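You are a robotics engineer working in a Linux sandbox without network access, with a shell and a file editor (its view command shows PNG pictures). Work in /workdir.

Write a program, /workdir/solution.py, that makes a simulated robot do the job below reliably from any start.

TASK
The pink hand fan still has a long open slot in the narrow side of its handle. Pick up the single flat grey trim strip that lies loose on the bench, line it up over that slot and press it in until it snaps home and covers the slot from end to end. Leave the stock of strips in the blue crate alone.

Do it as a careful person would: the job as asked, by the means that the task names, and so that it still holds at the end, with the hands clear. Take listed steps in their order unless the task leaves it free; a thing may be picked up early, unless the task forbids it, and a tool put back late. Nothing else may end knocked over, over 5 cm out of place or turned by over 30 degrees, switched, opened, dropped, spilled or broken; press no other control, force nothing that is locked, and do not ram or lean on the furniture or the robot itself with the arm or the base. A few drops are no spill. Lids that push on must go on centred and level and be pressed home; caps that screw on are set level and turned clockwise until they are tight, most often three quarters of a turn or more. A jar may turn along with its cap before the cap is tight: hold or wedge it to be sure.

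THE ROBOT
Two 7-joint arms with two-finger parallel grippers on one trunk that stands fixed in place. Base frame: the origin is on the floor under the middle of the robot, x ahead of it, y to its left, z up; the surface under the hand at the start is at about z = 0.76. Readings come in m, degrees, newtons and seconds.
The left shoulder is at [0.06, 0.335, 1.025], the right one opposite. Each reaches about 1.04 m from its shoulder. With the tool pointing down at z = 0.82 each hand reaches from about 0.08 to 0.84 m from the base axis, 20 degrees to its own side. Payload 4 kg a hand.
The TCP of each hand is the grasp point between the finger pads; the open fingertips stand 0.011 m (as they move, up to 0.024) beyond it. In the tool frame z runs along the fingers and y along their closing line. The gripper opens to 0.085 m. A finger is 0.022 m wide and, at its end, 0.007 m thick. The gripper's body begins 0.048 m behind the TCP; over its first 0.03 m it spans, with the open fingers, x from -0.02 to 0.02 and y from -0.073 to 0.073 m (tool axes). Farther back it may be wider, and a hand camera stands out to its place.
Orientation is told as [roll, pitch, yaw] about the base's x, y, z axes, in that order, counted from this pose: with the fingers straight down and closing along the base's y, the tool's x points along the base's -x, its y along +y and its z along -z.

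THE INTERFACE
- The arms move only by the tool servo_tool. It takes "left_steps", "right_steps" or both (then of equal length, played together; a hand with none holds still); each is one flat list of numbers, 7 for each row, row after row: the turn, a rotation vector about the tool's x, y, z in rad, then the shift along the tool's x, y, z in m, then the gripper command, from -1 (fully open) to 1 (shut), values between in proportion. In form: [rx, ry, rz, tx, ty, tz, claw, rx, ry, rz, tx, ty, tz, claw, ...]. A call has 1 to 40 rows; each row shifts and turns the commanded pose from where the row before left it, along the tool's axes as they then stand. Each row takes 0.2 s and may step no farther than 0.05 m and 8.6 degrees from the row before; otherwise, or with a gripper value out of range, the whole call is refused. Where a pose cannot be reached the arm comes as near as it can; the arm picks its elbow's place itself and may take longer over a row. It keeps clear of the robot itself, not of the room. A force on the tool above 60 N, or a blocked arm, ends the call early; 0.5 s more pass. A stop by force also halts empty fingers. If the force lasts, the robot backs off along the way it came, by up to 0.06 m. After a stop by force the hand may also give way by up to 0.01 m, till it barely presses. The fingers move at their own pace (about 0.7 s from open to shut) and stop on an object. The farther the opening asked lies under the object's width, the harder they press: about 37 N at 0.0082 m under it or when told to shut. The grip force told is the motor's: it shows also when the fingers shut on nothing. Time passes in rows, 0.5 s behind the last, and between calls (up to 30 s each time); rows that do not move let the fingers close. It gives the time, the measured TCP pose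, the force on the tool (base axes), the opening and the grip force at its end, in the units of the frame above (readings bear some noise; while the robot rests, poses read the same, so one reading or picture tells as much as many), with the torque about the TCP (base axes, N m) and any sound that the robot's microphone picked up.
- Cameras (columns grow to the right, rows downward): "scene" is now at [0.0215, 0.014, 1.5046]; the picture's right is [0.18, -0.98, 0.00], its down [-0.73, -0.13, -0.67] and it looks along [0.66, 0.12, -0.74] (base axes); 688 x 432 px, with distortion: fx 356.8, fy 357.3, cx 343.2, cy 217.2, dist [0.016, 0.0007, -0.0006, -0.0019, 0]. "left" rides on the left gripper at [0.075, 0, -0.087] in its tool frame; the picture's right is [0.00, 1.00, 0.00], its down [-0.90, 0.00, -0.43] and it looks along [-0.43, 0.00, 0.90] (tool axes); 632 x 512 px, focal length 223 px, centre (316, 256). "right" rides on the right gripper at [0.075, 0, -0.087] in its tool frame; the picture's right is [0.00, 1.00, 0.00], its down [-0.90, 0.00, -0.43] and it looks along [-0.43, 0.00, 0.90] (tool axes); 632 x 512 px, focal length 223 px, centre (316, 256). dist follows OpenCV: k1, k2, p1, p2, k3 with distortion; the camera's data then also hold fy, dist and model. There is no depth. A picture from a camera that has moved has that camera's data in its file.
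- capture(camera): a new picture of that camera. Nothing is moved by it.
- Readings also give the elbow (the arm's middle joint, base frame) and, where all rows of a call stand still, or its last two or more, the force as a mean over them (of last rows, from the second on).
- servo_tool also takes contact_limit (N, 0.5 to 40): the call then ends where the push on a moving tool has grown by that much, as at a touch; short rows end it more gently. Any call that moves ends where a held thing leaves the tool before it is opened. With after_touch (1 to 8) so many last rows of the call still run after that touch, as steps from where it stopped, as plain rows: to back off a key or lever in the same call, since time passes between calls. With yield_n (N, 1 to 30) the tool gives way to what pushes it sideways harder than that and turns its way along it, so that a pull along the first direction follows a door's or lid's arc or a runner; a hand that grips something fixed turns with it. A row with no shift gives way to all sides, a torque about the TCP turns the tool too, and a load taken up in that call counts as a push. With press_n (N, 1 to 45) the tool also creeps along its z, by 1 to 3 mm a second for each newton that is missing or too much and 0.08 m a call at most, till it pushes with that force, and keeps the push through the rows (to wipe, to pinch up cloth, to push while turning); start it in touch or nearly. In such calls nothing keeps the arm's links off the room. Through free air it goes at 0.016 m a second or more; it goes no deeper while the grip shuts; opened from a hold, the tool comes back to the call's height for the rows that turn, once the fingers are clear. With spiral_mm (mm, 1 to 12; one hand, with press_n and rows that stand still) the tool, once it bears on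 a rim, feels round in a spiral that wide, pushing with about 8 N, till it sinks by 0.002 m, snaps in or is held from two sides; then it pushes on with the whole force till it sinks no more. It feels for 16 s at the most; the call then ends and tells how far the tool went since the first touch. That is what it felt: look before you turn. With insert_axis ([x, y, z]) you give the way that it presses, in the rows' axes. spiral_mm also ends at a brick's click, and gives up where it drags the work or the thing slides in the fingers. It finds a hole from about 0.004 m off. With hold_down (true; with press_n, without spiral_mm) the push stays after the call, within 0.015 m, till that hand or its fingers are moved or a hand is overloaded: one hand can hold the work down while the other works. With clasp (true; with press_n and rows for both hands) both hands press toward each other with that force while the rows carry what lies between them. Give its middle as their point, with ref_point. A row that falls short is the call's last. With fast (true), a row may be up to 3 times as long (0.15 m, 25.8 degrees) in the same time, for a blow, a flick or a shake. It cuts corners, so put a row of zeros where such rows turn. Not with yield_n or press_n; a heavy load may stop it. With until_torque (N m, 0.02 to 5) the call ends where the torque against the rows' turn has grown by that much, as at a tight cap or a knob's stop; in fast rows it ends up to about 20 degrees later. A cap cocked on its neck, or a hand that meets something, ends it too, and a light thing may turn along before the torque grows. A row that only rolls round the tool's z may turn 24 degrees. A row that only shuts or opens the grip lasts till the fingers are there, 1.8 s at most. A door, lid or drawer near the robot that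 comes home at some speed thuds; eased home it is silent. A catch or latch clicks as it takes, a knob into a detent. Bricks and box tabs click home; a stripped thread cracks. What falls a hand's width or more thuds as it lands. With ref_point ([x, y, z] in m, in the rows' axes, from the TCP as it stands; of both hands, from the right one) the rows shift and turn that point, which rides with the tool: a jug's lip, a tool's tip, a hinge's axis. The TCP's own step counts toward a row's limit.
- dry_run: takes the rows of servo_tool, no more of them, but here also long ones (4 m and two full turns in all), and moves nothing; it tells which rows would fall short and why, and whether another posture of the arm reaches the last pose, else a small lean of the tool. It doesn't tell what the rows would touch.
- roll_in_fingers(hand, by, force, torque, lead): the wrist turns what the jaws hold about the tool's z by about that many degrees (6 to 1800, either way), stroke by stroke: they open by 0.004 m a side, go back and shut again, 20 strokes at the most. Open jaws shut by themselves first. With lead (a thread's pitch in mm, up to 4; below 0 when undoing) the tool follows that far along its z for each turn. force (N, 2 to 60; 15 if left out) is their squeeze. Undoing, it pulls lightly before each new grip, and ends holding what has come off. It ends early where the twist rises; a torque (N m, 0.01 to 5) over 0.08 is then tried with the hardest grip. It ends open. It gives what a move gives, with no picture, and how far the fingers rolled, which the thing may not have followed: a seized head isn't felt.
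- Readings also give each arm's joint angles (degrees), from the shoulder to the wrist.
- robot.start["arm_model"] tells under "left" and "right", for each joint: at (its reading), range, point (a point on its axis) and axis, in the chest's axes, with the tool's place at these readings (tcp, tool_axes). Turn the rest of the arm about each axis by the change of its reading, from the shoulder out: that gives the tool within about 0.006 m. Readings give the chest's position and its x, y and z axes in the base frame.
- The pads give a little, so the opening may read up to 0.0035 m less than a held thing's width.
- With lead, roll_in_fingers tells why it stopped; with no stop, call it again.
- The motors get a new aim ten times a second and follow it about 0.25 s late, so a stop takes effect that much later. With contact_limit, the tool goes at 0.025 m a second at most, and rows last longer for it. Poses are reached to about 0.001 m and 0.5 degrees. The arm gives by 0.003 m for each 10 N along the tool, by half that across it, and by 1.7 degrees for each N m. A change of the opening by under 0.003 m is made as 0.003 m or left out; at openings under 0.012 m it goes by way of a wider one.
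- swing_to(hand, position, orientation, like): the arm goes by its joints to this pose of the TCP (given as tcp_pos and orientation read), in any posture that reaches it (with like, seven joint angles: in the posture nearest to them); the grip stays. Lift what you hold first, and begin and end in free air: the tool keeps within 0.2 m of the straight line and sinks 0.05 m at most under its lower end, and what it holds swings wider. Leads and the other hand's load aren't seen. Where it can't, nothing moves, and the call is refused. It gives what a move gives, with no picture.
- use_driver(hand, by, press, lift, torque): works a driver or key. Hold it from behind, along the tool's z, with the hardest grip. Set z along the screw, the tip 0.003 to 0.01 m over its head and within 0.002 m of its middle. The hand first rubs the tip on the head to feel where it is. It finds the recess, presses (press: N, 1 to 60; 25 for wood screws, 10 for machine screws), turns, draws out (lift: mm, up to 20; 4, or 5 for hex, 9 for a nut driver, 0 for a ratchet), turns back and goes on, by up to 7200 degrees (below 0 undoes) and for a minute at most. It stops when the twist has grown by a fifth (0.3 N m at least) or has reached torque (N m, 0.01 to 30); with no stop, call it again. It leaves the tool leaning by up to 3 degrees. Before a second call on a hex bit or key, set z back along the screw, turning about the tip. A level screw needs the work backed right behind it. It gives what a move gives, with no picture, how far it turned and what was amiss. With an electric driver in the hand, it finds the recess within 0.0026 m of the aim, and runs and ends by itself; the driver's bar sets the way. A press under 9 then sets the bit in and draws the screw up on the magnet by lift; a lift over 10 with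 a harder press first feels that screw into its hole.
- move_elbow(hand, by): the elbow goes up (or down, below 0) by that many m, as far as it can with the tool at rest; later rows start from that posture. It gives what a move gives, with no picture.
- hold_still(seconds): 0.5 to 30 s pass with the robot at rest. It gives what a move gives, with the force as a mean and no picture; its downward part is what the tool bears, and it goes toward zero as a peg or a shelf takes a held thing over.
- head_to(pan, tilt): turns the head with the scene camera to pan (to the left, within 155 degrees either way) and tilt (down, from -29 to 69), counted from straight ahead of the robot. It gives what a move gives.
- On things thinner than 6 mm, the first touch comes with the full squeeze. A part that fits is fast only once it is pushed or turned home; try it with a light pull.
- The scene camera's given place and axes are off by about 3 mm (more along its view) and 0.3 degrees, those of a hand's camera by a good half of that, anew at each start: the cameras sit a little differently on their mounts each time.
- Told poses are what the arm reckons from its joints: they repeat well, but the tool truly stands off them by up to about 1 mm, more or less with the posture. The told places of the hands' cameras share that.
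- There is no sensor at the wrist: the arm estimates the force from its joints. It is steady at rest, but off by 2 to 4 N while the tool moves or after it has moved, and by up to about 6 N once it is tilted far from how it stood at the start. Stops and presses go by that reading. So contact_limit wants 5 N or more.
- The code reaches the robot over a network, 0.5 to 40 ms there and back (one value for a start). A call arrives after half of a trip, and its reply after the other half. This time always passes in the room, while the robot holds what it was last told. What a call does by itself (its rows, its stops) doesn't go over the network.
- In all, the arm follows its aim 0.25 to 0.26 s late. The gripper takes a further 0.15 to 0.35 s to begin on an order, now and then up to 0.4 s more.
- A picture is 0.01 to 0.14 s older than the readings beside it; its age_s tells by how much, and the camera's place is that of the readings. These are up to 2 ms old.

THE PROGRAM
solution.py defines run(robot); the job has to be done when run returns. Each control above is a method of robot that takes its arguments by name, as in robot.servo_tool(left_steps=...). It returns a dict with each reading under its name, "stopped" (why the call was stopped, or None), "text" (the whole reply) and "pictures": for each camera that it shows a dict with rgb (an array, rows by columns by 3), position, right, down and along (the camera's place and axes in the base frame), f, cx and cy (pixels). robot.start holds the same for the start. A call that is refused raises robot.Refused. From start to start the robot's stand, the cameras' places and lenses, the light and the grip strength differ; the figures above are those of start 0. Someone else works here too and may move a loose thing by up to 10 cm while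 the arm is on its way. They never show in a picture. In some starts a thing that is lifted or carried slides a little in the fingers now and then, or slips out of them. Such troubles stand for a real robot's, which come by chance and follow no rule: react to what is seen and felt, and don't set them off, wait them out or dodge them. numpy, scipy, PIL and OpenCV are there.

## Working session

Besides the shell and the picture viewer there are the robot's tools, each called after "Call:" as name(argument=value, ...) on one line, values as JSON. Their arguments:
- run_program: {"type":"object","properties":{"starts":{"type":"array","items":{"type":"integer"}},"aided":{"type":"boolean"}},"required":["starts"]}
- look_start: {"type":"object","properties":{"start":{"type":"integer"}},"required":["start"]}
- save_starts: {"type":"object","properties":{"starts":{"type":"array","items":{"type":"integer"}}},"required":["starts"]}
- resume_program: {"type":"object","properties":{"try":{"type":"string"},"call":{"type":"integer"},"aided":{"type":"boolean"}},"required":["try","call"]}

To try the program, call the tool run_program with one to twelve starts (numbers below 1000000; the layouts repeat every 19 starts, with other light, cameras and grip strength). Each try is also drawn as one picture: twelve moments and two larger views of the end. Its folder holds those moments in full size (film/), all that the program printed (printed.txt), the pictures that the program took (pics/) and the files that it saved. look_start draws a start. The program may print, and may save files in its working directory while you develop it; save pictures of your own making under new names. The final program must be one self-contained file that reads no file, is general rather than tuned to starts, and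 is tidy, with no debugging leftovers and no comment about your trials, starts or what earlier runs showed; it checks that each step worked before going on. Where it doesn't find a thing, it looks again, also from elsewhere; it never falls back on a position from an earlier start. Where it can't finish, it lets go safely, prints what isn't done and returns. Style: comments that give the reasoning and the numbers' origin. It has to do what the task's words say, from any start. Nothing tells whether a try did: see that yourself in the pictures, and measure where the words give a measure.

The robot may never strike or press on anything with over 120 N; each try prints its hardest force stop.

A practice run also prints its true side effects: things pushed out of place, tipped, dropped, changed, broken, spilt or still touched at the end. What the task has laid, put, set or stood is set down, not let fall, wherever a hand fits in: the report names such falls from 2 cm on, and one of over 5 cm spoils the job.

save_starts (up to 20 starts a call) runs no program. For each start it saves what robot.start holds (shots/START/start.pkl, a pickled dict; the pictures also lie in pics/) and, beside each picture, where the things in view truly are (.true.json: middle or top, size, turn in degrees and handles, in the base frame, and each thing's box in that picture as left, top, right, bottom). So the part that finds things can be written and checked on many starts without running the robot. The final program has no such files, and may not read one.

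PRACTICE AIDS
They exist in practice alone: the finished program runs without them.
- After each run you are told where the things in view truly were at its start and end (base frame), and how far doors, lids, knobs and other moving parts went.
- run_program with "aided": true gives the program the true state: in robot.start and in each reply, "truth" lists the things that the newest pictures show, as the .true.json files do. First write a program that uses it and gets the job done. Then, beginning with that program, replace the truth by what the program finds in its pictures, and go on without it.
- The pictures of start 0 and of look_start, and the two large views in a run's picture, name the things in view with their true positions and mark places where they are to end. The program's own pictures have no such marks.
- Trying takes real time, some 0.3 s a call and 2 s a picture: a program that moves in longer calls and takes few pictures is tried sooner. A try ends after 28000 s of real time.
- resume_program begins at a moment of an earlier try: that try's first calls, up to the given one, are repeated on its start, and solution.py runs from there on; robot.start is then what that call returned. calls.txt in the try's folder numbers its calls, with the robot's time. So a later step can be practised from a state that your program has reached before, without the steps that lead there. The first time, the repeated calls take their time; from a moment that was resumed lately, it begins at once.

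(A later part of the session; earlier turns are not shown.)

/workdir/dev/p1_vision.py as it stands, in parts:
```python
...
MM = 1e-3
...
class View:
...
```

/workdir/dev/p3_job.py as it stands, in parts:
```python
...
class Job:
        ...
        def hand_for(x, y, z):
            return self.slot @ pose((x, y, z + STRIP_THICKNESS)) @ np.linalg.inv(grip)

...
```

```bash
cd /workdir && cat dev/p2_arm.py dev/p3_job.py
```

```text
HAND_IN_TOOL = np.array([[1, 0, 0, -0.011], [0, -1, 0, 0], [0, 0, -1, 0.024], [0, 0, 0, 1.0]])
TOOL_IN_HAND = np.linalg.inv(HAND_IN_TOOL)
FULL_OPENING = 85 * MM


class Unfinished(Exception):
    pass


class Arm:
    def __init__(self, job, side):
        self.job, self.side = job, side
        self.sign = 1 if side == "left" else -1
        self.opening = FULL_OPENING
        start = job.robot.start
        model = start["arm_model"][side]
        shoulder, elbow, wrist = (np.array(model["point"][joint]) for joint in (1, 3, 5))
        self.shoulder = shoulder + start["chest position"]
        self.span = np.linalg.norm(elbow - shoulder) + np.linalg.norm(wrist - elbow)
        self.hand_length = np.linalg.norm(np.array(model["tcp"]) - wrist)

    def reading(self, name):
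        return np.array(self.job.readings[f"{self.side}_{name}"], float)

    def hand(self):
        tool = np.eye(4)
        tool[:3, :3] = Rotation.from_euler("xyz", self.reading("orientation"), degrees=True).as_matrix() * [-1, 1, -1]
        tool[:3, 3] = self.reading("tcp_pos")
        return tool @ HAND_IN_TOOL

    def bearing(self, point):
        x, y = point[:2] - self.shoulder[:2]
        return np.degrees(np.arctan2(y, x))

    def spare_reach(self, hand):
        wrist = place(hand @ TOOL_IN_HAND, (0, 0, -self.hand_length))
        if abs(wrap(angles(hand)[0] - self.bearing(wrist))) > 125:
            return -1.0
        return self.span - np.linalg.norm(wrist - self.shoulder)

    def coordinates(self, hand):
        heading, lean, roll = angles(hand)
        middle = -25 * self.sign
        return np.r_[hand[:3, 3], middle + wrap(heading - middle), lean, roll]

    def rows(self, waypoints, step):
        rows, here = [], self.hand()
        for target in waypoints:
            start, end = self.coordinates(here), self.coordinates(target)
            count = int(max(np.linalg.norm(end[:3] - start[:3]) / step, np.abs(end[3:] - start[3:]).sum() / 8)) + 1
            for along in np.linspace(start, end, count + 1)[1:]:
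                there = pose(along[:3], *along[3:])
                change = relative(here @ TOOL_IN_HAND, there @ TOOL_IN_HAND)
                rows.append([*Rotation.from_matrix(change[:3, :3]).as_rotvec(), *change[:3, 3],
                             1 - 2 * self.opening / FULL_OPENING])
                here = there
        return rows

    def go(self, *waypoints, step=0.04, **limits):
        rows = self.rows(waypoints, step)
        for first in range(0, len(rows), 40):
            steps = [float(value) for row in rows[first:first + 40] for value in row]
            self.job.note(self.job.robot.servo_tool(**{f"{self.side}_steps": steps}, **limits))
            if self.job.readings["stopped"]:
                DEBUG("  stopped:", self.job.readings["stopped"][:90])
                return False
        return True

    def shifted(self, shift):
        return pose(shift) @ self.hand()

    def fingers(self, opening):
        self.opening = opening
        self.go(self.hand())

    def look(self):
        return View(self.job.robot.capture(camera=self.side)["pictures"][self.side])

    def touch_down(self, depth):
        floor = self.hand()[2, 3] - depth
        for _ in range(5):
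            before = self.hand()[2, 3]
            if self.go(self.shifted((0, 0, floor - before)), step=MM, contact_limit=5):
                return False
            DEBUG("  touch", self.hand()[:3, 3], self.reading("wrist_force"))
            if before - self.hand()[2, 3] < 0.6 * MM:
                return True
        return False

    def land(self, target, tolerance):
        """Re-land until the told pose is within tolerance (x, y, z in the target's axes)."""
        gain = 1.0
        for attempt in range(12):
            miss = relative(target, self.hand())
            if (np.abs(miss[:3, 3]) < tolerance).all() and abs(angles(miss)[0]) < 0.2:
                break
            aim = self.hand() @ pose(-gain * miss[:3, 3], *(-gain * angles(miss)))
            self.go(pose(aim[:3, :3] @ np.array([-2, 2.5, 0]) * MM + [0, 0, 2 * MM]) @ aim, aim)
            gain = 0.5
        DEBUG("  landed", attempt, relative(target, self.hand())[:3, 3] * 1e3)


GRIP_OPENING = 8.5 * MM
TEST_OFFSET = np.zeros(3)


class Job:
    def __init__(self, robot):
        self.robot, self.readings = robot, robot.start
        self.arms = [Arm(self, side) for side in ("left", "right")]
        self.snapped = False

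    def note(self, reply):
        self.readings = reply
        if reply.get("heard"):
            DEBUG("  heard", reply["heard"], reply["t"])
        self.snapped |= "snap" in str(reply.get("heard", ""))

    def park(self, arm):
        arm.go(arm.shifted((0, 0, max(0, 0.9 - arm.hand()[2, 3]))), pose((0.40, 0.42 * arm.sign, 1.03), -100 * arm.sign))

    def survey(self):
        for arm in self.arms:
            self.park(arm)
        self.note(self.robot.head_to(pan=0, tilt=45))
        view = View(self.robot.capture(camera="scene")["pictures"]["scene"])
        fans, strips = fan_candidates(view, BENCH_ZONE, 3 * MM), strip_candidates(view, BENCH_ZONE, 3 * MM)
        DEBUG("survey", [(round(s, 2), p[:2, 3]) for s, p in fans[:2] + strips[:2]])
        self.slot, self.strip = fans[0][1] @ pose(slope=FAN_SLOPE), strips[0][1]

    def peer_at(self, arm, thing):
        heading = arm.bearing(thing[:3, 3])
        for lean in (32, 40, 48, 56):
            hand = pose((*thing[:2, 3], BENCH_Z + 0.10), heading) @ pose((-0.06, 0, 0), slope=lean)
            if arm.spare_reach(hand) > 0.015:
                break
        arm.opening = FULL_OPENING
        arm.go(hand)
        return arm.look()

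    def plan(self):
        options = []
        for arm in self.arms:
            for turn in (0, 180):
                for lean in range(14, 52, 3):
                    hold = pose((0, 0, -STRIP_THICKNESS), turn, lean)
                    spare = min(arm.spare_reach(pose((0, 0, lift)) @ thing @ hold)
                                for thing in (self.strip, self.slot) for lift in (0, 0.06))
                    if spare > 0.012:
                        options.append((abs(lean - 32) + turn / 20 + 500 * max(0, 0.03 - spare), arm, hold))
        if not options:
            raise Unfinished("out of reach")
        _, arm, hold = min(options, key=lambda option: option[0])
        DEBUG("plan", arm.side, angles(hold))
        return arm, hold

    def pick(self, arm, hold):
        arm.opening = FULL_OPENING
        arm.go(pose((0, 0, 0.07)) @ self.strip @ hold)
        strip = see_strip(arm.look(), self.strip, 0.17)
        if strip is None:
            return None
        moved = np.linalg.norm((strip - self.strip)[:2, 3]) > 0.01
        self.strip = strip
        if moved:
            return None
        arm.opening = 28 * MM
        arm.go(pose((0, 0, 14 * MM)) @ strip @ hold, step=0.02)
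        strip, agreement = fit_loose_strip(arm.look(), strip)
        DEBUG("  close", agreement, strip[:3, 3], angles(strip))
        if agreement < 0.7:
            return None
        arm.opening = 23 * MM
        arm.go(pose((0, 0, 12 * MM)) @ strip @ hold)
        if not arm.touch_down(25 * MM):
            return None
        strip, agreement = fit_loose_strip(arm.look(), strip)
        DEBUG("  down", agreement, relative(arm.hand(), strip)[:3, 3] * 1e3)
        grip = relative(arm.hand(), strip)
        arm.go(arm.shifted((0, 0, 0.5 * MM)))
        arm.fingers(GRIP_OPENING)
        arm.go(arm.shifted((0, 0, 10 * MM)), step=4 * MM)
        DEBUG("  width", arm.reading("grip_width"), arm.reading("grasp_force"))
        return self.held_strip(arm, arm.look(), grip)

    def held_strip(self, arm, view, grip):
        if arm.reading("grip_width") < 11 * MM:
            return None
        strip, agreement = fit(view, arm.hand() @ grip, [(STRIP_ENDS, "grey", -1, 6)], [8, 3, 3, 1, 1, 0.2],
                               (9, 5, 3, 1.5))
        DEBUG("  held", round(agreement, 2), fit.last.round(2))
        return relative(arm.hand(), strip) if agreement > 0.7 else None

    def seat(self, arm, grip):
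        def hand_for(x, y, z):
            return self.slot @ pose((x, y, z + STRIP_THICKNESS)) @ np.linalg.inv(grip)

        back = -0.05 * np.sign(grip[0, 0])
        side = 0.055 * np.sign(relative(self.slot, arm.hand())[1, 3])
        stage = hand_for(back, side, 25 * MM)
        arm.go(arm.shifted((0, 0, stage[2, 3] - arm.hand()[2, 3])), stage, step=0.02)
        view = arm.look()
        self.slot = see_slot(view, self.slot, 0.25)
        grip = self.held_strip(arm, view, grip)
        if grip is None or self.slot is None:
            raise Unfinished("lost")
        arm.go(hand_for(0, 0, 25 * MM), hand_for(0, 0, 6 * MM), step=0.02)
        for attempt in range(8):
            view = arm.look()
            self.slot, agreement = fit(view, self.slot, [(HANDLE_ENDS, "grey", -1, 8)], [3, 3, 1, 2, 0.1, 0.1])
            DEBUG("  handle", round(agreement, 2), fit.last.round(2))
            strip, agreement = fit(view, arm.hand() @ grip, [(STRIP_ENDS, "tint", -1, 2)], [3, 3, 3, 1, 0.1, 0.1])
            DEBUG("  strip ", round(agreement, 2), fit.last.round(2))
            miss = relative(hand_for(*TEST_OFFSET[:2], MM) @ grip, arm.hand() @ grip)
            DEBUG("  miss", (miss[:3, 3] * 1e3).round(2), angles(miss).round(2))
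            if (np.abs(miss[:3, 3]) < np.array([0.3, 0.2, 0.7]) * MM).all() and abs(angles(miss)[0]) < 0.25:
                break
            arm.land(hand_for(*TEST_OFFSET[:2], MM), np.array([0.3, 0.15, 0.5]) * MM)
        arm.fingers(20 * MM)
        arm.go(arm.shifted((0, 0, 12 * MM)), step=4 * MM)

    def inspect(self, arm):
        arm.fingers(60 * MM)
        view = arm.look()
        self.slot, agreement = fit(view, self.slot, [(HANDLE_EDGE, "grey", -1, 8)], [3, 3, 1, 2, 0.1, 0.1])
        strip, agreement2 = fit(view, self.slot @ pose((0, 0, MM)), [(STRIP_EDGE, "tint", -1, 2)], [3, 3, 1, 2, 0.1, 0.1])
        miss = relative(self.slot, strip)
        DEBUG("inspect", round(agreement, 2), round(agreement2, 2), (miss[:3, 3] * 1e3).round(2), angles(miss).round(2))

    def press(self, arm, hold):
        arm.opening = 0
        arm.go(self.slot @ pose((0, 0, 12 * MM)) @ hold)
        arm.fingers(0)
        free = arm.reading("wrist_force")
        arm.touch_down(20 * MM)
        wound = np.zeros(3)
        for _ in range(12):
            force = arm.reading("wrist_force") - free
            DEBUG("  press", force, arm.hand()[:3, 3])
            if self.snapped or force[2] > 33:
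                break
            shift = np.r_[0.2 * force[:2], -4] * MM
            arm.go(arm.shifted(shift), step=MM)
            wound += shift
        arm.go(arm.shifted(-wound), arm.shifted([0, 0, 15 * MM] - wound), step=4 * MM)

    def work(self):
        self.survey()
        for attempt in range(4):
            self.strip = see_strip(self.peer_at(self.arms[0], self.strip), self.strip, 0.2)
            arm, hold = self.plan()
            grip = self.pick(arm, hold)
            if grip is not None:
                break
        self.seat(arm, grip)
        self.inspect(arm)
        self.press(arm, hold)
        self.inspect(arm)
        self.park(arm)
        print("snapped", self.snapped)


def run(robot):
    Job(robot).work()
```

```bash
cd /workdir && cat runs/012_start1/printed.txt && cat runs/012_start1/calls.txt | head -120
```

```text
survey [(0.81, array([ 0.7  , -0.073])), (0.56, array([ 0.769, -0.202])), (0.88, array([0.619, 0.05 ])), (0.69, array([0.307, 0.086]))]
  strip? 0.91 1.0 -174 [0.6216 0.0486 0.7613] [90.1334 -0.0229 -0.0178]
plan left [ 0. 32.  0.]
  strip? 0.92 1.0 -147 [0.6197 0.048  0.7623] [90.2277 -0.0093 -0.001 ]
  close 1.0 [0.6201 0.0485 0.762 ] [-89.8826   0.0435  -0.0163]
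  stopped: stopped in row 17 (left hand): the force on the tool changed by as much as was asked; the 
  touch [0.6202 0.0485 0.7607] [0.3 0.6 0.6]
  stopped: stopped in row 5 (left hand): the force on the tool changed by as much as was asked; the c
  touch [0.6201 0.0486 0.7607] [0.  0.9 0.3]
  down 0.9621212121212122 [ 0.8012 -0.1753  1.0021]
  width 0.0145 29.7
  held 1.0 [ 0.55 -1.06 -0.17  0.02 -1.16 -0.    0.23]
  slot? 0.79 0.97 [ 0.7038 -0.0757  0.8025] [-17.969    3.2036  -0.043 ]
  held 0.95 [-0.84  0.4   0.09 -0.01 -0.76 -0.01  0.13]
  handle 0.94 [ 0.63 -0.26 -0.45  0.22  0.   -0.   -0.15]
  strip  0.86 [ 0.36  0.05 -1.51  0.09 -0.01 -0.    0.01]
  miss [-0.68 -0.36  5.56] [-0.22  0.23 -0.05]
  landed 11 [ 0.2107  0.1445 -0.4534]
  handle 0.98 [ 0.12  0.12 -0.41  1.59  0.01  0.   -0.07]
  strip  0.81 [-0.05  0.09 -0.57  0.21 -0.03 -0.   -0.2 ]
  miss [0.31 0.02 0.15] [-1.8  -0.28  0.11]
  landed 4 [0.1907 0.0865 0.2484]
  handle 0.98 [-0.11  0.3   0.04 -1.31  0.   -0.   -0.06]
  strip  0.99 [-0.09 -0.02 -0.82  0.09 -0.01  0.   -0.11]
  miss [ 0.13 -0.21  0.27] [1.4  0.12 0.05]
  landed 8 [ 0.022  -0.0208  0.1528]
  handle 0.98 [-0.47  0.02 -0.03 -0.34  0.   -0.   -0.1 ]
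  strip  0.78 [-0.23  0.09 -0.56 -0.09 -0.02  0.   -0.27]
  miss [ 0.41 -0.04  0.17] [ 0.44 -0.28 -0.02]
  landed 2 [-0.1452  0.1495  0.178 ]
  handle 0.98 [ 0.07 -0.01  0.28  0.02  0.01 -0.   -0.07]
  strip  0.81 [-0.06  0.11 -0.32 -0.01 -0.02 -0.   -0.24]
  miss [-0.29  0.16 -0.22] [-0.11  0.31  0.19]
inspect 0.96 0.76 [-0.4  -0.28  0.22] [-0.13 -0.01  0.  ]
  stopped: stopped in row 15 (left hand): the force on the tool changed by as much as was asked; the 
  touch [ 0.7045 -0.0769  0.804 ] [1.2 0.3 2.9]
  stopped: stopped in row 6 (left hand): the force on the tool changed by as much as was asked; the c
  touch [ 0.7044 -0.0761  0.8043] [0.8 0.7 2.7]
  press [-1.1  0.8  1.5] [ 0.7044 -0.0761  0.8043]
  press [-1.4  1.4  5.6] [ 0.7046 -0.0765  0.8042]
  press [-2.3  1.6  9.4] [ 0.7048 -0.0767  0.804 ]
  press [-3.   2.5 13.5] [ 0.7048 -0.0771  0.8036]
  press [-4.6  2.5 17.8] [ 0.7049 -0.0771  0.8034]
  press [-4.7  3.  20.5] [ 0.705  -0.0771  0.8033]
  heard snap 76.9
  press [-4.4  3.  23.1] [ 0.7046 -0.0767  0.8025]
inspect 0.98 0.9 [-0.23 -0.02  0.09] [-0.26 -0.01  0.  ]
snapped True
1 2.9 s servo_tool
2 5.6 s servo_tool
3 6.8 s head_to
4 6.8 s capture
5 12.2 s servo_tool
6 12.2 s capture
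7 15.0 s servo_tool
8 15.0 s capture
9 16.6 s servo_tool
10 16.6 s capture
11 17.9 s servo_tool
12 21.9 s servo_tool
13 23.4 s servo_tool
14 23.4 s capture
15 24.1 s servo_tool
16 25.4 s servo_tool
17 26.5 s servo_tool
18 26.5 s capture
19 29.8 s servo_tool
20 29.8 s capture
21 32.4 s servo_tool
22 32.4 s capture
23 33.3 s servo_tool
24 34.2 s servo_tool
25 35.1 s servo_tool
26 36.0 s servo_tool
27 37.0 s servo_tool
28 37.9 s servo_tool
29 38.8 s servo_tool
30 39.7 s servo_tool
31 40.6 s servo_tool
32 41.7 s servo_tool
33 42.6 s servo_tool
34 43.5 s servo_tool
35 43.5 s capture
36 44.4 s servo_tool
37 45.3 s servo_tool
38 46.2 s servo_tool
39 47.1 s servo_tool
40 47.1 s capture
41 48.1 s servo_tool
42 49.0 s servo_tool
43 49.9 s servo_tool
44 50.8 s servo_tool
45 51.7 s servo_tool
46 52.6 s servo_tool
47 53.5 s servo_tool
48 54.4 s servo_tool
49 54.4 s capture
50 55.4 s servo_tool
51 56.3 s servo_tool
52 56.3 s capture
53 57.9 s servo_tool
54 59.2 s servo_tool
55 60.5 s servo_tool
56 60.5 s capture
57 61.8 s servo_tool
58 62.5 s servo_tool
59 66.1 s servo_tool
60 67.9 s servo_tool
61 69.4 s servo_tool
62 70.9 s servo_tool
63 72.4 s servo_tool
64 73.9 s servo_tool
65 75.4 s servo_tool
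66 76.9 s servo_tool
67 79.6 s servo_tool
68 80.9 s servo_tool
69 80.9 s capture
70 85.2 s servo_tool
```

```bash
cd /workdir && ls shots/1 shots/1/pics && cat shots/1/pics/000_scene.true.json | head -c 5000; echo; cat dev/base.py | head -60
```

```text
shots/1:
pics
start.pkl

shots/1/pics:
000_left.json
000_left.png
000_left.true.json
000_right.json
000_right.png
000_right.true.json
000_scene.json
000_scene.png
000_scene.true.json
{"time_s": 0.0, "things": [{"name": "screwless hand fan", "centre": [0.713, -0.079, 0.783], "size": [0.113, 0.024, 0.04], "yaw": -18.0, "tilt": 3, "foot_top_z": [0.76, 0.806], "box": [437, 252, 460, 288]}, {"name": "charging cable", "centre": [0.714, -0.17, 0.763], "corners": [[0.794, -0.171, 0.765], [0.794, -0.171, 0.765], [0.636, -0.188, 0.764], [0.636, -0.188, 0.764]], "top_z": 0.767, "box": [477, 260, 488, 304]}, {"name": "trim strip", "centre": [0.62, 0.05, 0.761], "size": [0.085, 0.014, 0.002], "yaw": -90.0, "tilt": 0, "foot_top_z": [0.76, 0.762], "box": [383, 283, 413, 294]}, {"name": "red work block", "centre": [0.75, -0.3, 0.775], "size": [0.135, 0.151, 0.03], "yaw": -88.0, "tilt": 0, "foot_top_z": [0.76, 0.79], "box": [501, 253, 564, 309]}, {"name": "small screwdriver", "centre": [0.791, -0.375, 0.764], "size": [0.01, 0.009, 0.155], "yaw": -78.0, "tilt": 90, "foot_top_z": [0.76, 0.769], "box": [559, 284, 569, 301]}, {"name": "fan head", "centre": [0.797, -0.106, 0.788], "handles": [[0.798, -0.106, 0.788]], "moves": "turns", "axis": [0.05, -0.02, -1.0], "pivot": [0.759, -0.093, 0.786], "now": 0.0, "shut_open": [0.0, 80.0], "box": [447, 237, 473, 261]}, {"name": "driver bit", "centre": [0.653, -0.511, 0.777], "moves": "turns", "axis": [-0.08, 1.0, -0.01], "pivot": [0.652, -0.506, 0.777], "now": -0.0, "shut_open": [0.0, 360.0], "box":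 [614, 327, 637, 333]}, {"name": "charging plug", "centre": [0.81, -0.171, 0.765], "size": [0.01, 0.006, 0.028], "yaw": -91.0, "tilt": 90, "foot_top_z": [0.762, 0.768], "box": [479, 254, 483, 260]}]}
import numpy as np, cv2, pickle
from scipy.spatial.transform import Rotation as Rot
R0=np.diag([-1.,1.,-1.])
def pose(r,h):
    return np.array(r[h+'_tcp_pos'],float), Rot.from_euler('xyz',r[h+'_orientation'],degrees=True).as_matrix()@R0
def toolR(yaw,lean=0.,roll=0.):
    # lean>0: fingers point forward (along yaw dir)
    return Rot.from_euler('ZYX',[yaw,-lean,roll],degrees=True).as_matrix()@R0
def rows_to(p0,R0_,p1,R1,g,step=0.045,ang=8.0,nmin=1):
    rv=Rot.from_matrix(R0_.T@R1).as_rotvec()
    n=max(nmin,int(np.ceil(np.linalg.norm(p1-p0)/step)),int(np.ceil(np.degrees(np.linalg.norm(rv))/ang)))
    rows=[];R=R0_
    for i in range(n):
        rows.append(list(rv/n)+list(R.T@(p1-p0)/n)+[g])
        R=R@Rot.from_rotvec(rv/n).as_matrix()
    return rows
class Bot:
    def __init__(s,robot):
        s.robot=robot; s.r=robot.start; s.g={'left':-1,'right':-1}; s.log=[]
    def call(s,h,rows,**kw):
        for i in range(0,len(rows),40):
            s.r=s.robot.servo_tool(**{h+'_steps':[float(x) for r in rows[i:i+40] for x in r]},**kw)
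        return s.r
    def move(s,h,p,R,g=None,step=0.045,**kw):
        if g is not None: s.g[h]=g
        p0,R0_=pose(s.r,h)
        r=s.call(h,rows_to(p0,R0_,np.array(p,float),R,s.g[h],step),**kw)
        p2,R2=pose(r,h)
        print('move',h,'t',r['t'],'err mm',np.round((p2-p)*1000,1),'deg',np.round(np.degrees(Rot.from_matrix(R2@R.T).as_rotvec()),2),'stop',r['stopped'],'F',r[h+'_wrist_force'],'w',r[h+'_grip_width'],r[h+'_grasp_force'],'q',r[h+'_joint angles'],list(r.get('pictures',{})))
        return r
    def cap(s,c,tag=''):
        r=s.robot.capture(camera=c)
        s.log.append((tag,c,r['pictures'][c],{k:v for k,v in s.r.items() if k not in('pictures','arm_model')},r.get('truth')))
        return r['pictures'][c]
    def save(s,name='log.pkl'):
        pickle.dump(s.log,open(name,'wb'))
def TR(head,lean):
    l=np.radians(lean)
    M=np.array([[np.cos(l),0,np.sin(l)],[0,-1,0],[np.sin(l),0,-np.cos(l)]])
    return Rot.from_euler('z',head,degrees=True).as_matrix()@M
def truth(r):
    return {t['name']:t for t in r['truth']}
def brief(r,h):
    print('   ',r['t'],r['stopped'],r[h+'_tcp_pos'],r[h+'_orientation'],'F',r[h+'_wrist_force'],r[h+'_ft_torque'],'w',r[h+'_grip_width'],r[h+'_grasp_force'],{k:v for k,v in r.items() if k not in ('text','pictures','truth','stopped','t') and not k.startswith(('left','right','chest','head'))})
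```

View /workdir/runs/012_start1/film.png

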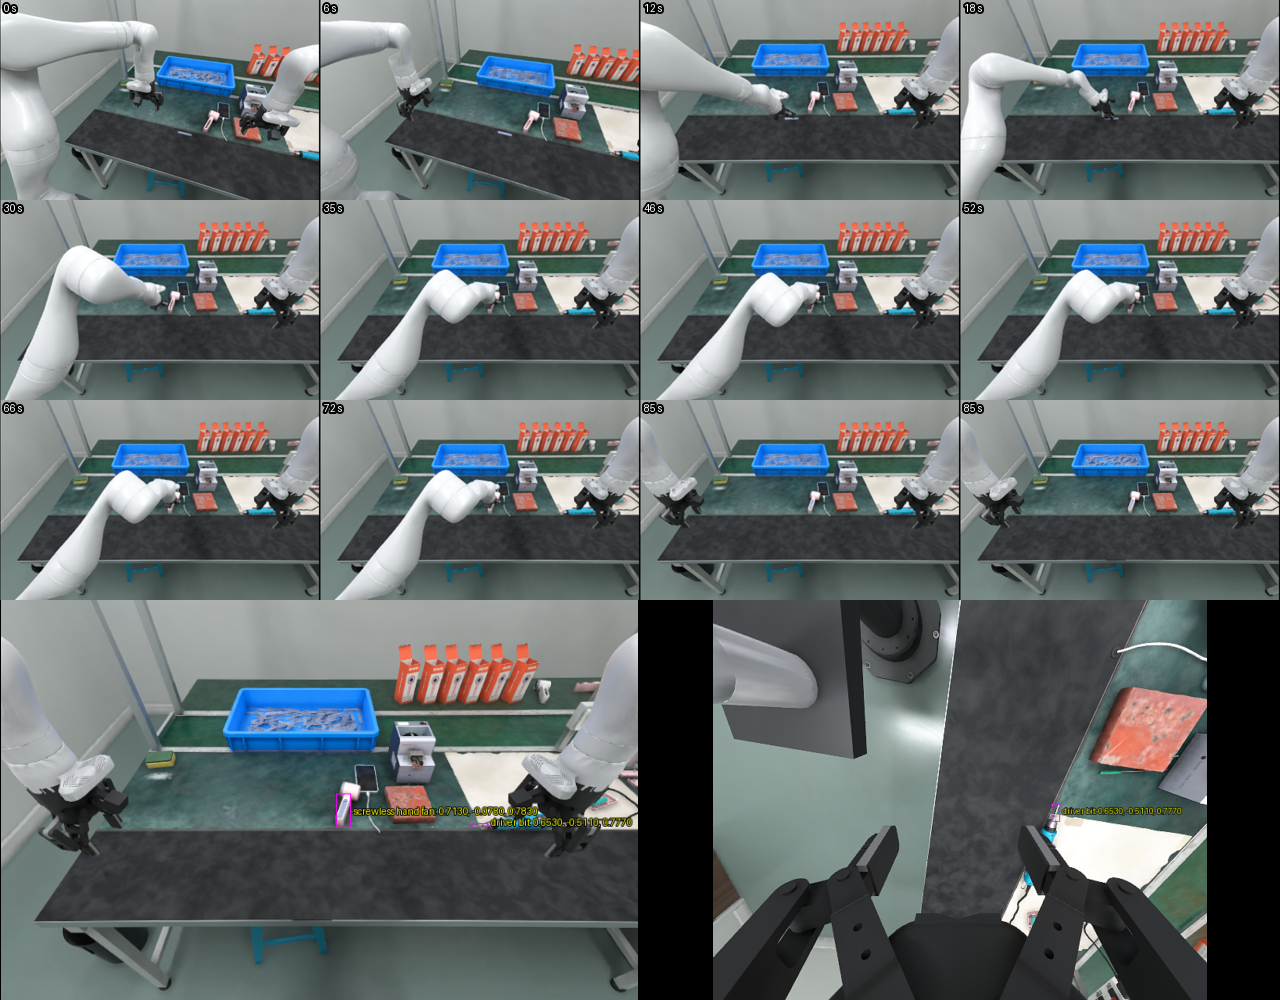

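```bash
cd /workdir && cp dev/p3_job.py dev/p3_draft1.py && python - <<'E'
s=open('dev/p3_job.py').read()
s=s.replace("TEST_OFFSET = np.zeros(3)","""import os
_rng=np.random.default_rng()
TEST_OFFSET = np.array([(0,0.8),(0,-1.3),(0,1.8),(0,-2.5),(1.5,0),(-2.5,0),(3.5,0),(1,1)][_rng.integers(8)])*MM
HOVER=2*MM
def TRUTH(reply):
    for t in reply.get('truth') or []:
        if t['name'] in ('trim strip','screwless hand fan'):
            print('   TRUE',t['name'],t['centre'],t['yaw'],t['tilt'],t['foot_top_z'])
""")
s=s.replace("hand_for(*TEST_OFFSET[:2], MM)","hand_for(*TEST_OFFSET[:2], HOVER)")
s=s.replace("""        print("snapped", self.snapped)""","""        print("snapped", self.snapped, "offset", TEST_OFFSET*1e3)""")
open('dev/p3_job.py','w').write(s)
s=open('dev/p2_arm.py').read()
s=s.replace("""        return View(self.job.robot.capture(camera=self.side)["pictures"][self.side])""","""        reply = self.job.robot.capture(camera=self.side)
        TRUTH(reply)
        return View(reply["pictures"][self.side])""")
open('dev/p2_arm.py','w').write(s)
E
cat dev/p1_vision.py dev/p2_arm.py dev/p3_job.py > solution.py
```

```text
(no output)
```

Call:
run_program(starts=[2,3,4,5,6,7,8,9,10,11,12,13], aided=true)

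```text
start 2: the program ran to its end; ended at 68 s after 46 calls; force stops 0; side effects: none; picture: runs/013_start2/film.png
truly, at the start (base frame, m): screwless hand fan middle [0.763, -0.079, 0.783], turned -18.0 degrees; charging cable middle [0.764, -0.17, 0.763]; trim strip middle [0.67, 0.05, 0.761], turned -90.0 degrees; red work block middle [0.8, -0.3, 0.775], turned -88.0 degrees; fan head middle [0.847, -0.106, 0.788], turned to 0.0 degrees (shut 0.0, open 80.0); charging plug middle [0.86, -0.171, 0.765], turned -91.0 degrees; driver bit middle [0.703, -0.511, 0.777], turned to -0.0 degrees (shut 0.0, open 360.0)
truly, at the end (base frame, m): screwless hand fan middle [0.763, -0.079, 0.783], turned -18.0 degrees; driver bit middle [0.703, -0.511, 0.777], turned to -0.0 degrees (shut 0.0, open 360.0); small screw middle [0.708, -0.357, 0.761], turned 30.0 degrees
truly, parts that move: fan head turns from 0 (shut) to 80 (open) degrees: 0 at the start, 0 to 0 on the way, 0 at the end; driver bit turns from 0 (shut) to 360 (open) degrees: -0 at the start, -0 to -0 on the way, -0 at the end; fan button slides from 0 (shut) to 1 (open) mm: -0 at the start, -0 to -0 on the way, -0 at the end
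 row 5 (left hand): the force on the tool changed by as much as was asked; the c
  touch [0.6718 0.0485 0.7598] [-0.9 -1.8  1.3]
   TRUE screwless hand fan [0.763, -0.079, 0.783] -18.0 3 [0.76, 0.806]
   TRUE trim strip [0.67, 0.05, 0.761] -90.0 0 [0.76, 0.762]
  down 1.0 [0.4278 0.0018 1.0677]
  width 0.0144 23.0
   TRUE screwless hand fan [0.763, -0.079, 0.783] -18.0 3 [0.76, 0.806]
   TRUE trim strip [0.672, 0.05, 0.771] -90.0 1 [0.77, 0.773]
  held 1.0 [ 0.08  1.41 -0.31  0.17 -1.06  0.    0.24]
   TRUE screwless hand fan [0.763, -0.079, 0.783] -18.0 3 [0.76, 0.806]
   TRUE trim strip [0.722, -0.007, 0.827] -20.0 4 [0.823, 0.831]
  slot? 0.8 0.97 [ 0.7535 -0.0733  0.8018] [-18.1957   3.1954  -0.0306]
  held 0.91 [-0.78  0.28 -0.21  0.03  0.02  0.    0.11]
   TRUE screwless hand fan [0.763, -0.079, 0.783] -18.0 3 [0.76, 0.806]
   TRUE trim strip [0.752, -0.075, 0.81] -18.0 4 [0.805, 0.814]
  handle 0.95 [ 0.52 -0.37 -0.25  0.13  0.01  0.   -0.17]
  strip  0.82 [ 0.31 -0.02  0.1   0.33  0.02 -0.   -0.28]
  miss [-0.22 -2.51  4.  ] [-0.33  0.26  0.17]
  landed 5 [-0.0308 -0.1442  0.0983]
   TRUE screwless hand fan [0.763, -0.079, 0.783] -18.0 3 [0.76, 0.806]
   TRUE trim strip [0.753, -0.074, 0.806] -18.0 4 [0.801, 0.81]
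  handle 0.97 [ 0.01 -0.21 -0.49  0.04  0.01 -0.   -0.12]
  strip  0.91 [ 0.22 -0.21 -1.21 -0.2  -0.   -0.    0.15]
  miss [-0.09  0.06  0.55] [ 0.11  0.05 -0.12]
   TRUE screwless hand fan [0.763, -0.079, 0.783] -18.0 3 [0.76, 0.806]
   TRUE trim strip [0.752, -0.075, 0.802] -17.0 3 [0.799, 0.806]
inspect 0.97 0.85 [-0.36 -0.14  1.81] [ 0.65 -0.01 -0.  ]
  stopped: stopped in row 14 (left hand): the force on the tool changed by as much as was asked; the 
  touch [ 0.7526 -0.074   0.8036] [-0.2  0.8  1.7]
  stopped: stopped in row 7 (left hand): the force on the tool changed by as much as was asked; the c
  touch [ 0.7528 -0.074   0.8036] [-0.8  1.2  1.9]
  press [-0.7  1.   1. ] [ 0.7528 -0.074   0.8036]
  press [0.  0.5 4.2] [ 0.7529 -0.0741  0.8034]
  press [-1.8  1.6  8.4] [ 0.7531 -0.0742  0.8032]
  press [-3.4  2.6 11.4] [ 0.7536 -0.0745  0.803 ]
  press [-3.8  2.1 16.3] [ 0.7536 -0.0746  0.8028]
  press [-3.3  2.5 19.3] [ 0.7536 -0.0746  0.8028]
  heard snap 58.7
  press [-3.9  2.1 21.8] [ 0.7532 -0.0743  0.802 ]
   TRUE screwless hand fan [0.763, -0.079, 0.783] -18.0 3 [0.76, 0.806]
   TRUE trim strip [0.752, -0.075, 0.801] -17.0 3 [0.798, 0.805]
inspect 0.95 0.87 [-0.09  0.01  0.28] [0.87 0.02 0.  ]
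snapped True offset [0.  1.8]

start 3: the program crashed; ended at 30 s after 20 calls; force stops 0; side effects: none; picture: runs/013_start3/film.png
truly, at the start (base frame, m): screwless hand fan middle [0.813, -0.079, 0.783], turned -18.0 degrees; trim strip middle [0.72, 0.05, 0.761], turned -90.0 degrees; charging cable middle [0.814, -0.17, 0.763]; driver bit middle [0.753, -0.511, 0.777], turned to -0.0 degrees (shut 0.0, open 360.0)
truly, at the end (base frame, m): screwless hand fan middle [0.813, -0.079, 0.783], turned -18.0 degrees; trim strip middle [0.782, -0.015, 0.767], turned -17.0 degrees; fan button middle [0.832, -0.072, 0.784], slid to -0.0 (shut 0.0, open 0.001); fan head middle [0.897, -0.106, 0.788], turned to 0.0 degrees (shut 0.0, open 80.0); charging cable middle [0.814, -0.17, 0.763]; charging plug middle [0.91, -0.172, 0.765], turned -91.0 degrees; phone middle [0.993, -0.174, 0.765], turned -91.0 degrees; red work block middle [0.85, -0.3, 0.775], turned -88.0 degrees; small screwdriver middle [0.891, -0.375, 0.764], turned -78.0 degrees; screw feeder middle [1.055, -0.341, 0.836], turned -90.0 degrees
truly, parts that move: driver bit turns from 0 (shut) to 360 (open) degrees: -0 at the start, -0 to -0 on the way, -0 at the end; fan head turns from 0 (shut) to 80 (open) degrees: 0 at the start, 0 to 0 on the way, 0 at the end; fan button slides from 0 (shut) to 1 (open) mm: -0 at the start, -0 to -0 on the way, -0 at the end
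survey [(0.79, array([ 0.811, -0.082])), (0.54, array([ 1.036, -0.316])), (0.81, array([0.727, 0.044])), (0.66, array([0.37 , 0.065]))]
   TRUE screwless hand fan [0.813, -0.079, 0.783] -18.0 3 [0.76, 0.806]
   TRUE trim strip [0.72, 0.05, 0.761] -90.0 0 [0.76, 0.762]
  strip? 0.88 1.0 -153 [0.7206 0.05   0.7595] [90.1273  0.0161 -0.0067]
plan left [ 0. 32.  0.]
   TRUE screwless hand fan [0.813, -0.079, 0.783] -18.0 3 [0.76, 0.806]
   TRUE trim strip [0.72, 0.05, 0.761] -90.0 0 [0.76, 0.762]
  strip? 0.87 1.0 -153 [0.7208 0.0489 0.7596] [90.173  -0.0236 -0.0049]
   TRUE screwless hand fan [0.813, -0.079, 0.783] -18.0 3 [0.76, 0.806]
   TRUE trim strip [0.72, 0.05, 0.761] -90.0 0 [0.76, 0.762]
  close 1.0 [0.7202 0.0489 0.7596] [-89.8046  -0.0725   0.0201]
  stopped: stopped in row 14 (left hand): the force on the tool changed by as much as was asked; the 
  touch [0.7208 0.0489 0.76  ] [ 3.  -0.4  1.3]
  stopped: stopped in row 6 (left hand): the force on the tool changed by as much as was asked; the c
  touch [0.7207 0.0491 0.76  ] [2.7 0.5 1.7]
   TRUE screwless hand fan [0.813, -0.079, 0.783] -18.0 3 [0.76, 0.806]
   TRUE trim strip [0.72, 0.05, 0.761] -90.0 0 [0.76, 0.762]
  down 1.0 [ 0.0693 -0.2677 -0.2554]
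  width 0.0143 19.2
   TRUE screwless hand fan [0.813, -0.079, 0.783] -18.0 3 [0.76, 0.806]
   TRUE trim strip [0.72, 0.05, 0.772] -90.0 1 [0.771, 0.773]
  held 1.0 [-0.21  0.82  0.69  0.03  1.62  0.    0.16]
  stopped: stopped in row 12 (left hand): the held thing left the tool; the commanded pose is now the
   TRUE screwless hand fan [0.813, -0.079, 0.783] -18.0 3 [0.76, 0.806]
   TRUE trim strip [0.782, -0.015, 0.767] -17.0 90 [0.76, 0.774]
  slot? 0.78 0.96 [ 0.8031 -0.0746  0.8003] [-17.8805   3.2018  -0.0481]
Traceback (most recent call last):
  File "solution.py", line 516, in run
    Job(robot).work()
    ~~~~~~~~~~~~~~~^^
  File "solution.py", line 507, in work
    self.seat(arm, grip)
    ~~~~~~~~~^^^^^^^^^^^
  File "solution.py", line 458, in seat
    raise Unfinished("lost")
<run_path>.Unfinished: lost

start 4: the program ran to its end; ended at 123 s after 116 calls; force stops 0; side effects: none; picture: runs/013_start4/film.png
truly, at the start (base frame, m): screwless hand fan middle [0.713, -0.079, 0.783], turned -18.0 degrees; trim strip middle [0.62, 0.05, 0.761], turned -90.0 degrees; charging cable middle [0.714, -0.17, 0.763]
truly, at the end (base frame, m): screwless hand fan middle [0.705, -0.089, 0.783], turned -12.0 degrees; driver bit middle [0.653, -0.511, 0.777], turned to -0.0 degrees (shut 0.0, open 360.0)
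truly, parts that move: driver bit turns from 0 (shut) to 360 (open) degrees: -0 at the start, -0 to -0 on the way, -0 at the end; fan head turns from 0 (shut) to 80 (open) degrees: 0 at the start, 0 to 0.9 on the way, 0.1 at the end; fan button slides from 0 (shut) to 1 (open) mm: -0 at the start, -0 to -0 on the way, -0 at the end
-0.26  1.27 -0.07] [-0.84 -0.31 -0.13]
  landed 10 [ 0.1596 -0.0008 -0.0848]
   TRUE screwless hand fan [0.712, -0.08, 0.783] -17.0 3 [0.76, 0.806]
   TRUE trim strip [0.701, -0.077, 0.805] -17.0 4 [0.801, 0.809]
  handle 0.98 [ 0.32 -0.68 -0.14 -0.04 -0.   -0.   -0.15]
  strip  0.81 [ 0.37 -0.34 -0.47 -0.03 -0.01 -0.    0.01]
  miss [-0.13  0.68  0.16] [ 0.1  -0.21 -0.08]
  landed 11 [-0.0063  0.0398  0.2196]
   TRUE screwless hand fan [0.712, -0.08, 0.783] -16.0 3 [0.76, 0.806]
   TRUE trim strip [0.701, -0.077, 0.805] -17.0 4 [0.8, 0.809]
  handle 0.95 [ 0.13 -0.8   0.18  0.19  0.01 -0.   -0.01]
  strip  0.9 [ 0.22  0.07 -1.25  0.01 -0.01 -0.    0.22]
  miss [-0.26  0.84  0.  ] [-0.24  0.09 -0.  ]
  stopped: stopped in row 2 (left hand): the held thing left the tool; the commanded pose is now the 
  landed 11 [ 0.1091 -0.0836  0.0142]
   TRUE screwless hand fan [0.712, -0.082, 0.783] -16.0 4 [0.76, 0.807]
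   TRUE trim strip [0.701, -0.079, 0.803] -16.0 4 [0.799, 0.806]
  handle 0.94 [ 0.29 -1.89 -0.08  0.22  0.01 -0.   -0.03]
  strip  0.76 [-0.19 -0.7  -2.72  0.09  0.   -0.    0.61]
  miss [-0.2   1.81  0.15] [-0.36 -0.02  0.  ]
  landed 11 [ 0.2088 -0.1544  0.2754]
   TRUE screwless hand fan [0.711, -0.084, 0.784] -16.0 4 [0.76, 0.808]
   TRUE trim strip [0.7, -0.082, 0.803] -16.0 4 [0.799, 0.807]
  handle 0.94 [ 0.14 -2.63  0.45  0.5   0.01 -0.   -0.  ]
  strip  0.71 [-0.22 -1.68 -1.27 -0.29 -0.01 -0.    0.06]
  miss [-0.1   2.48 -0.11] [-0.51  0.08  0.11]
  landed 11 [0.9083 0.118  0.3095]
   TRUE screwless hand fan [0.71, -0.088, 0.785] -15.0 8 [0.759, 0.81]
   TRUE trim strip [0.698, -0.088, 0.804] -15.0 8 [0.798, 0.809]
  handle 0.61 [ 0.51 -2.25 -1.9  -2.95  0.01  0.    1.21]
  strip  0.21 [-1.15  1.36  0.71 -2.68 -0.    0.   -0.65]
  miss [0.04 2.38 2.65] [ 3.18  0.07 -0.1 ]
  heard snap 105.4
  landed 11 [ 0.596   1.0171 -0.5251]
   TRUE screwless hand fan [0.708, -0.093, 0.783] -10.0 3 [0.76, 0.806]
   TRUE trim strip [0.697, -0.091, 0.801] -10.0 3 [0.798, 0.805]
inspect 0.19 0.94 [-1.83 -3.36 -0.66] [ 4.11 -0.01  0.  ]
  stopped: stopped in row 6 (left hand): the force on the tool changed by as much as was asked; the c
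  touch [ 0.6955 -0.0854  0.8002] [ 1.3 -2.   1.9]
  press [-0.5  0.9 -1.6] [ 0.6955 -0.0854  0.8002]
   TRUE screwless hand fan [0.705, -0.089, 0.783] -12.0 3 [0.76, 0.806]
   TRUE trim strip [0.694, -0.086, 0.801] -12.0 3 [0.798, 0.805]
inspect 0.93 0.89 [-1.92 -0.05  2.1 ] [ 0.04 -0.01 -0.  ]
snapped True offset [ 0.  -1.3]

start 5: the program ran to its end; ended at 113 s after 96 calls; force stops 0; side effects: none; picture: runs/013_start5/film.png
truly, at the start (base frame, m): screwless hand fan middle [0.763, -0.079, 0.783], turned -18.0 degrees; trim strip middle [0.67, 0.05, 0.761], turned -90.0 degrees; charging cable middle [0.764, -0.17, 0.763]; red work block middle [0.8, -0.3, 0.775], turned -88.0 degrees; driver bit middle [0.703, -0.511, 0.777], turned to -0.0 degrees (shut 0.0, open 360.0); small screwdriver middle [0.841, -0.375, 0.764], turned -78.0 degrees
truly, at the end (base frame, m): screwless hand fan middle [0.774, -0.071, 0.783], turned -22.0 degrees; driver bit middle [0.703, -0.511, 0.777], turned to -0.0 degrees (shut 0.0, open 360.0)
truly, parts that move: driver bit turns from 0 (shut) to 360 (open) degrees: -0 at the start, -0 to -0 on the way, -0 at the end; fan head turns from 0 (shut) to 80 (open) degrees: 0 at the start, 0 to 0.2 on the way, 0 at the end; fan button slides from 0 (shut) to 1 (open) mm: -0 at the start, -0 to -0 on the way, -0 at the end
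.99 -1.41 -0.06] [0.47 0.03 0.07]
  landed 4 [-0.016  -0.0128  0.4659]
   TRUE screwless hand fan [0.768, -0.074, 0.783] -21.0 3 [0.76, 0.806]
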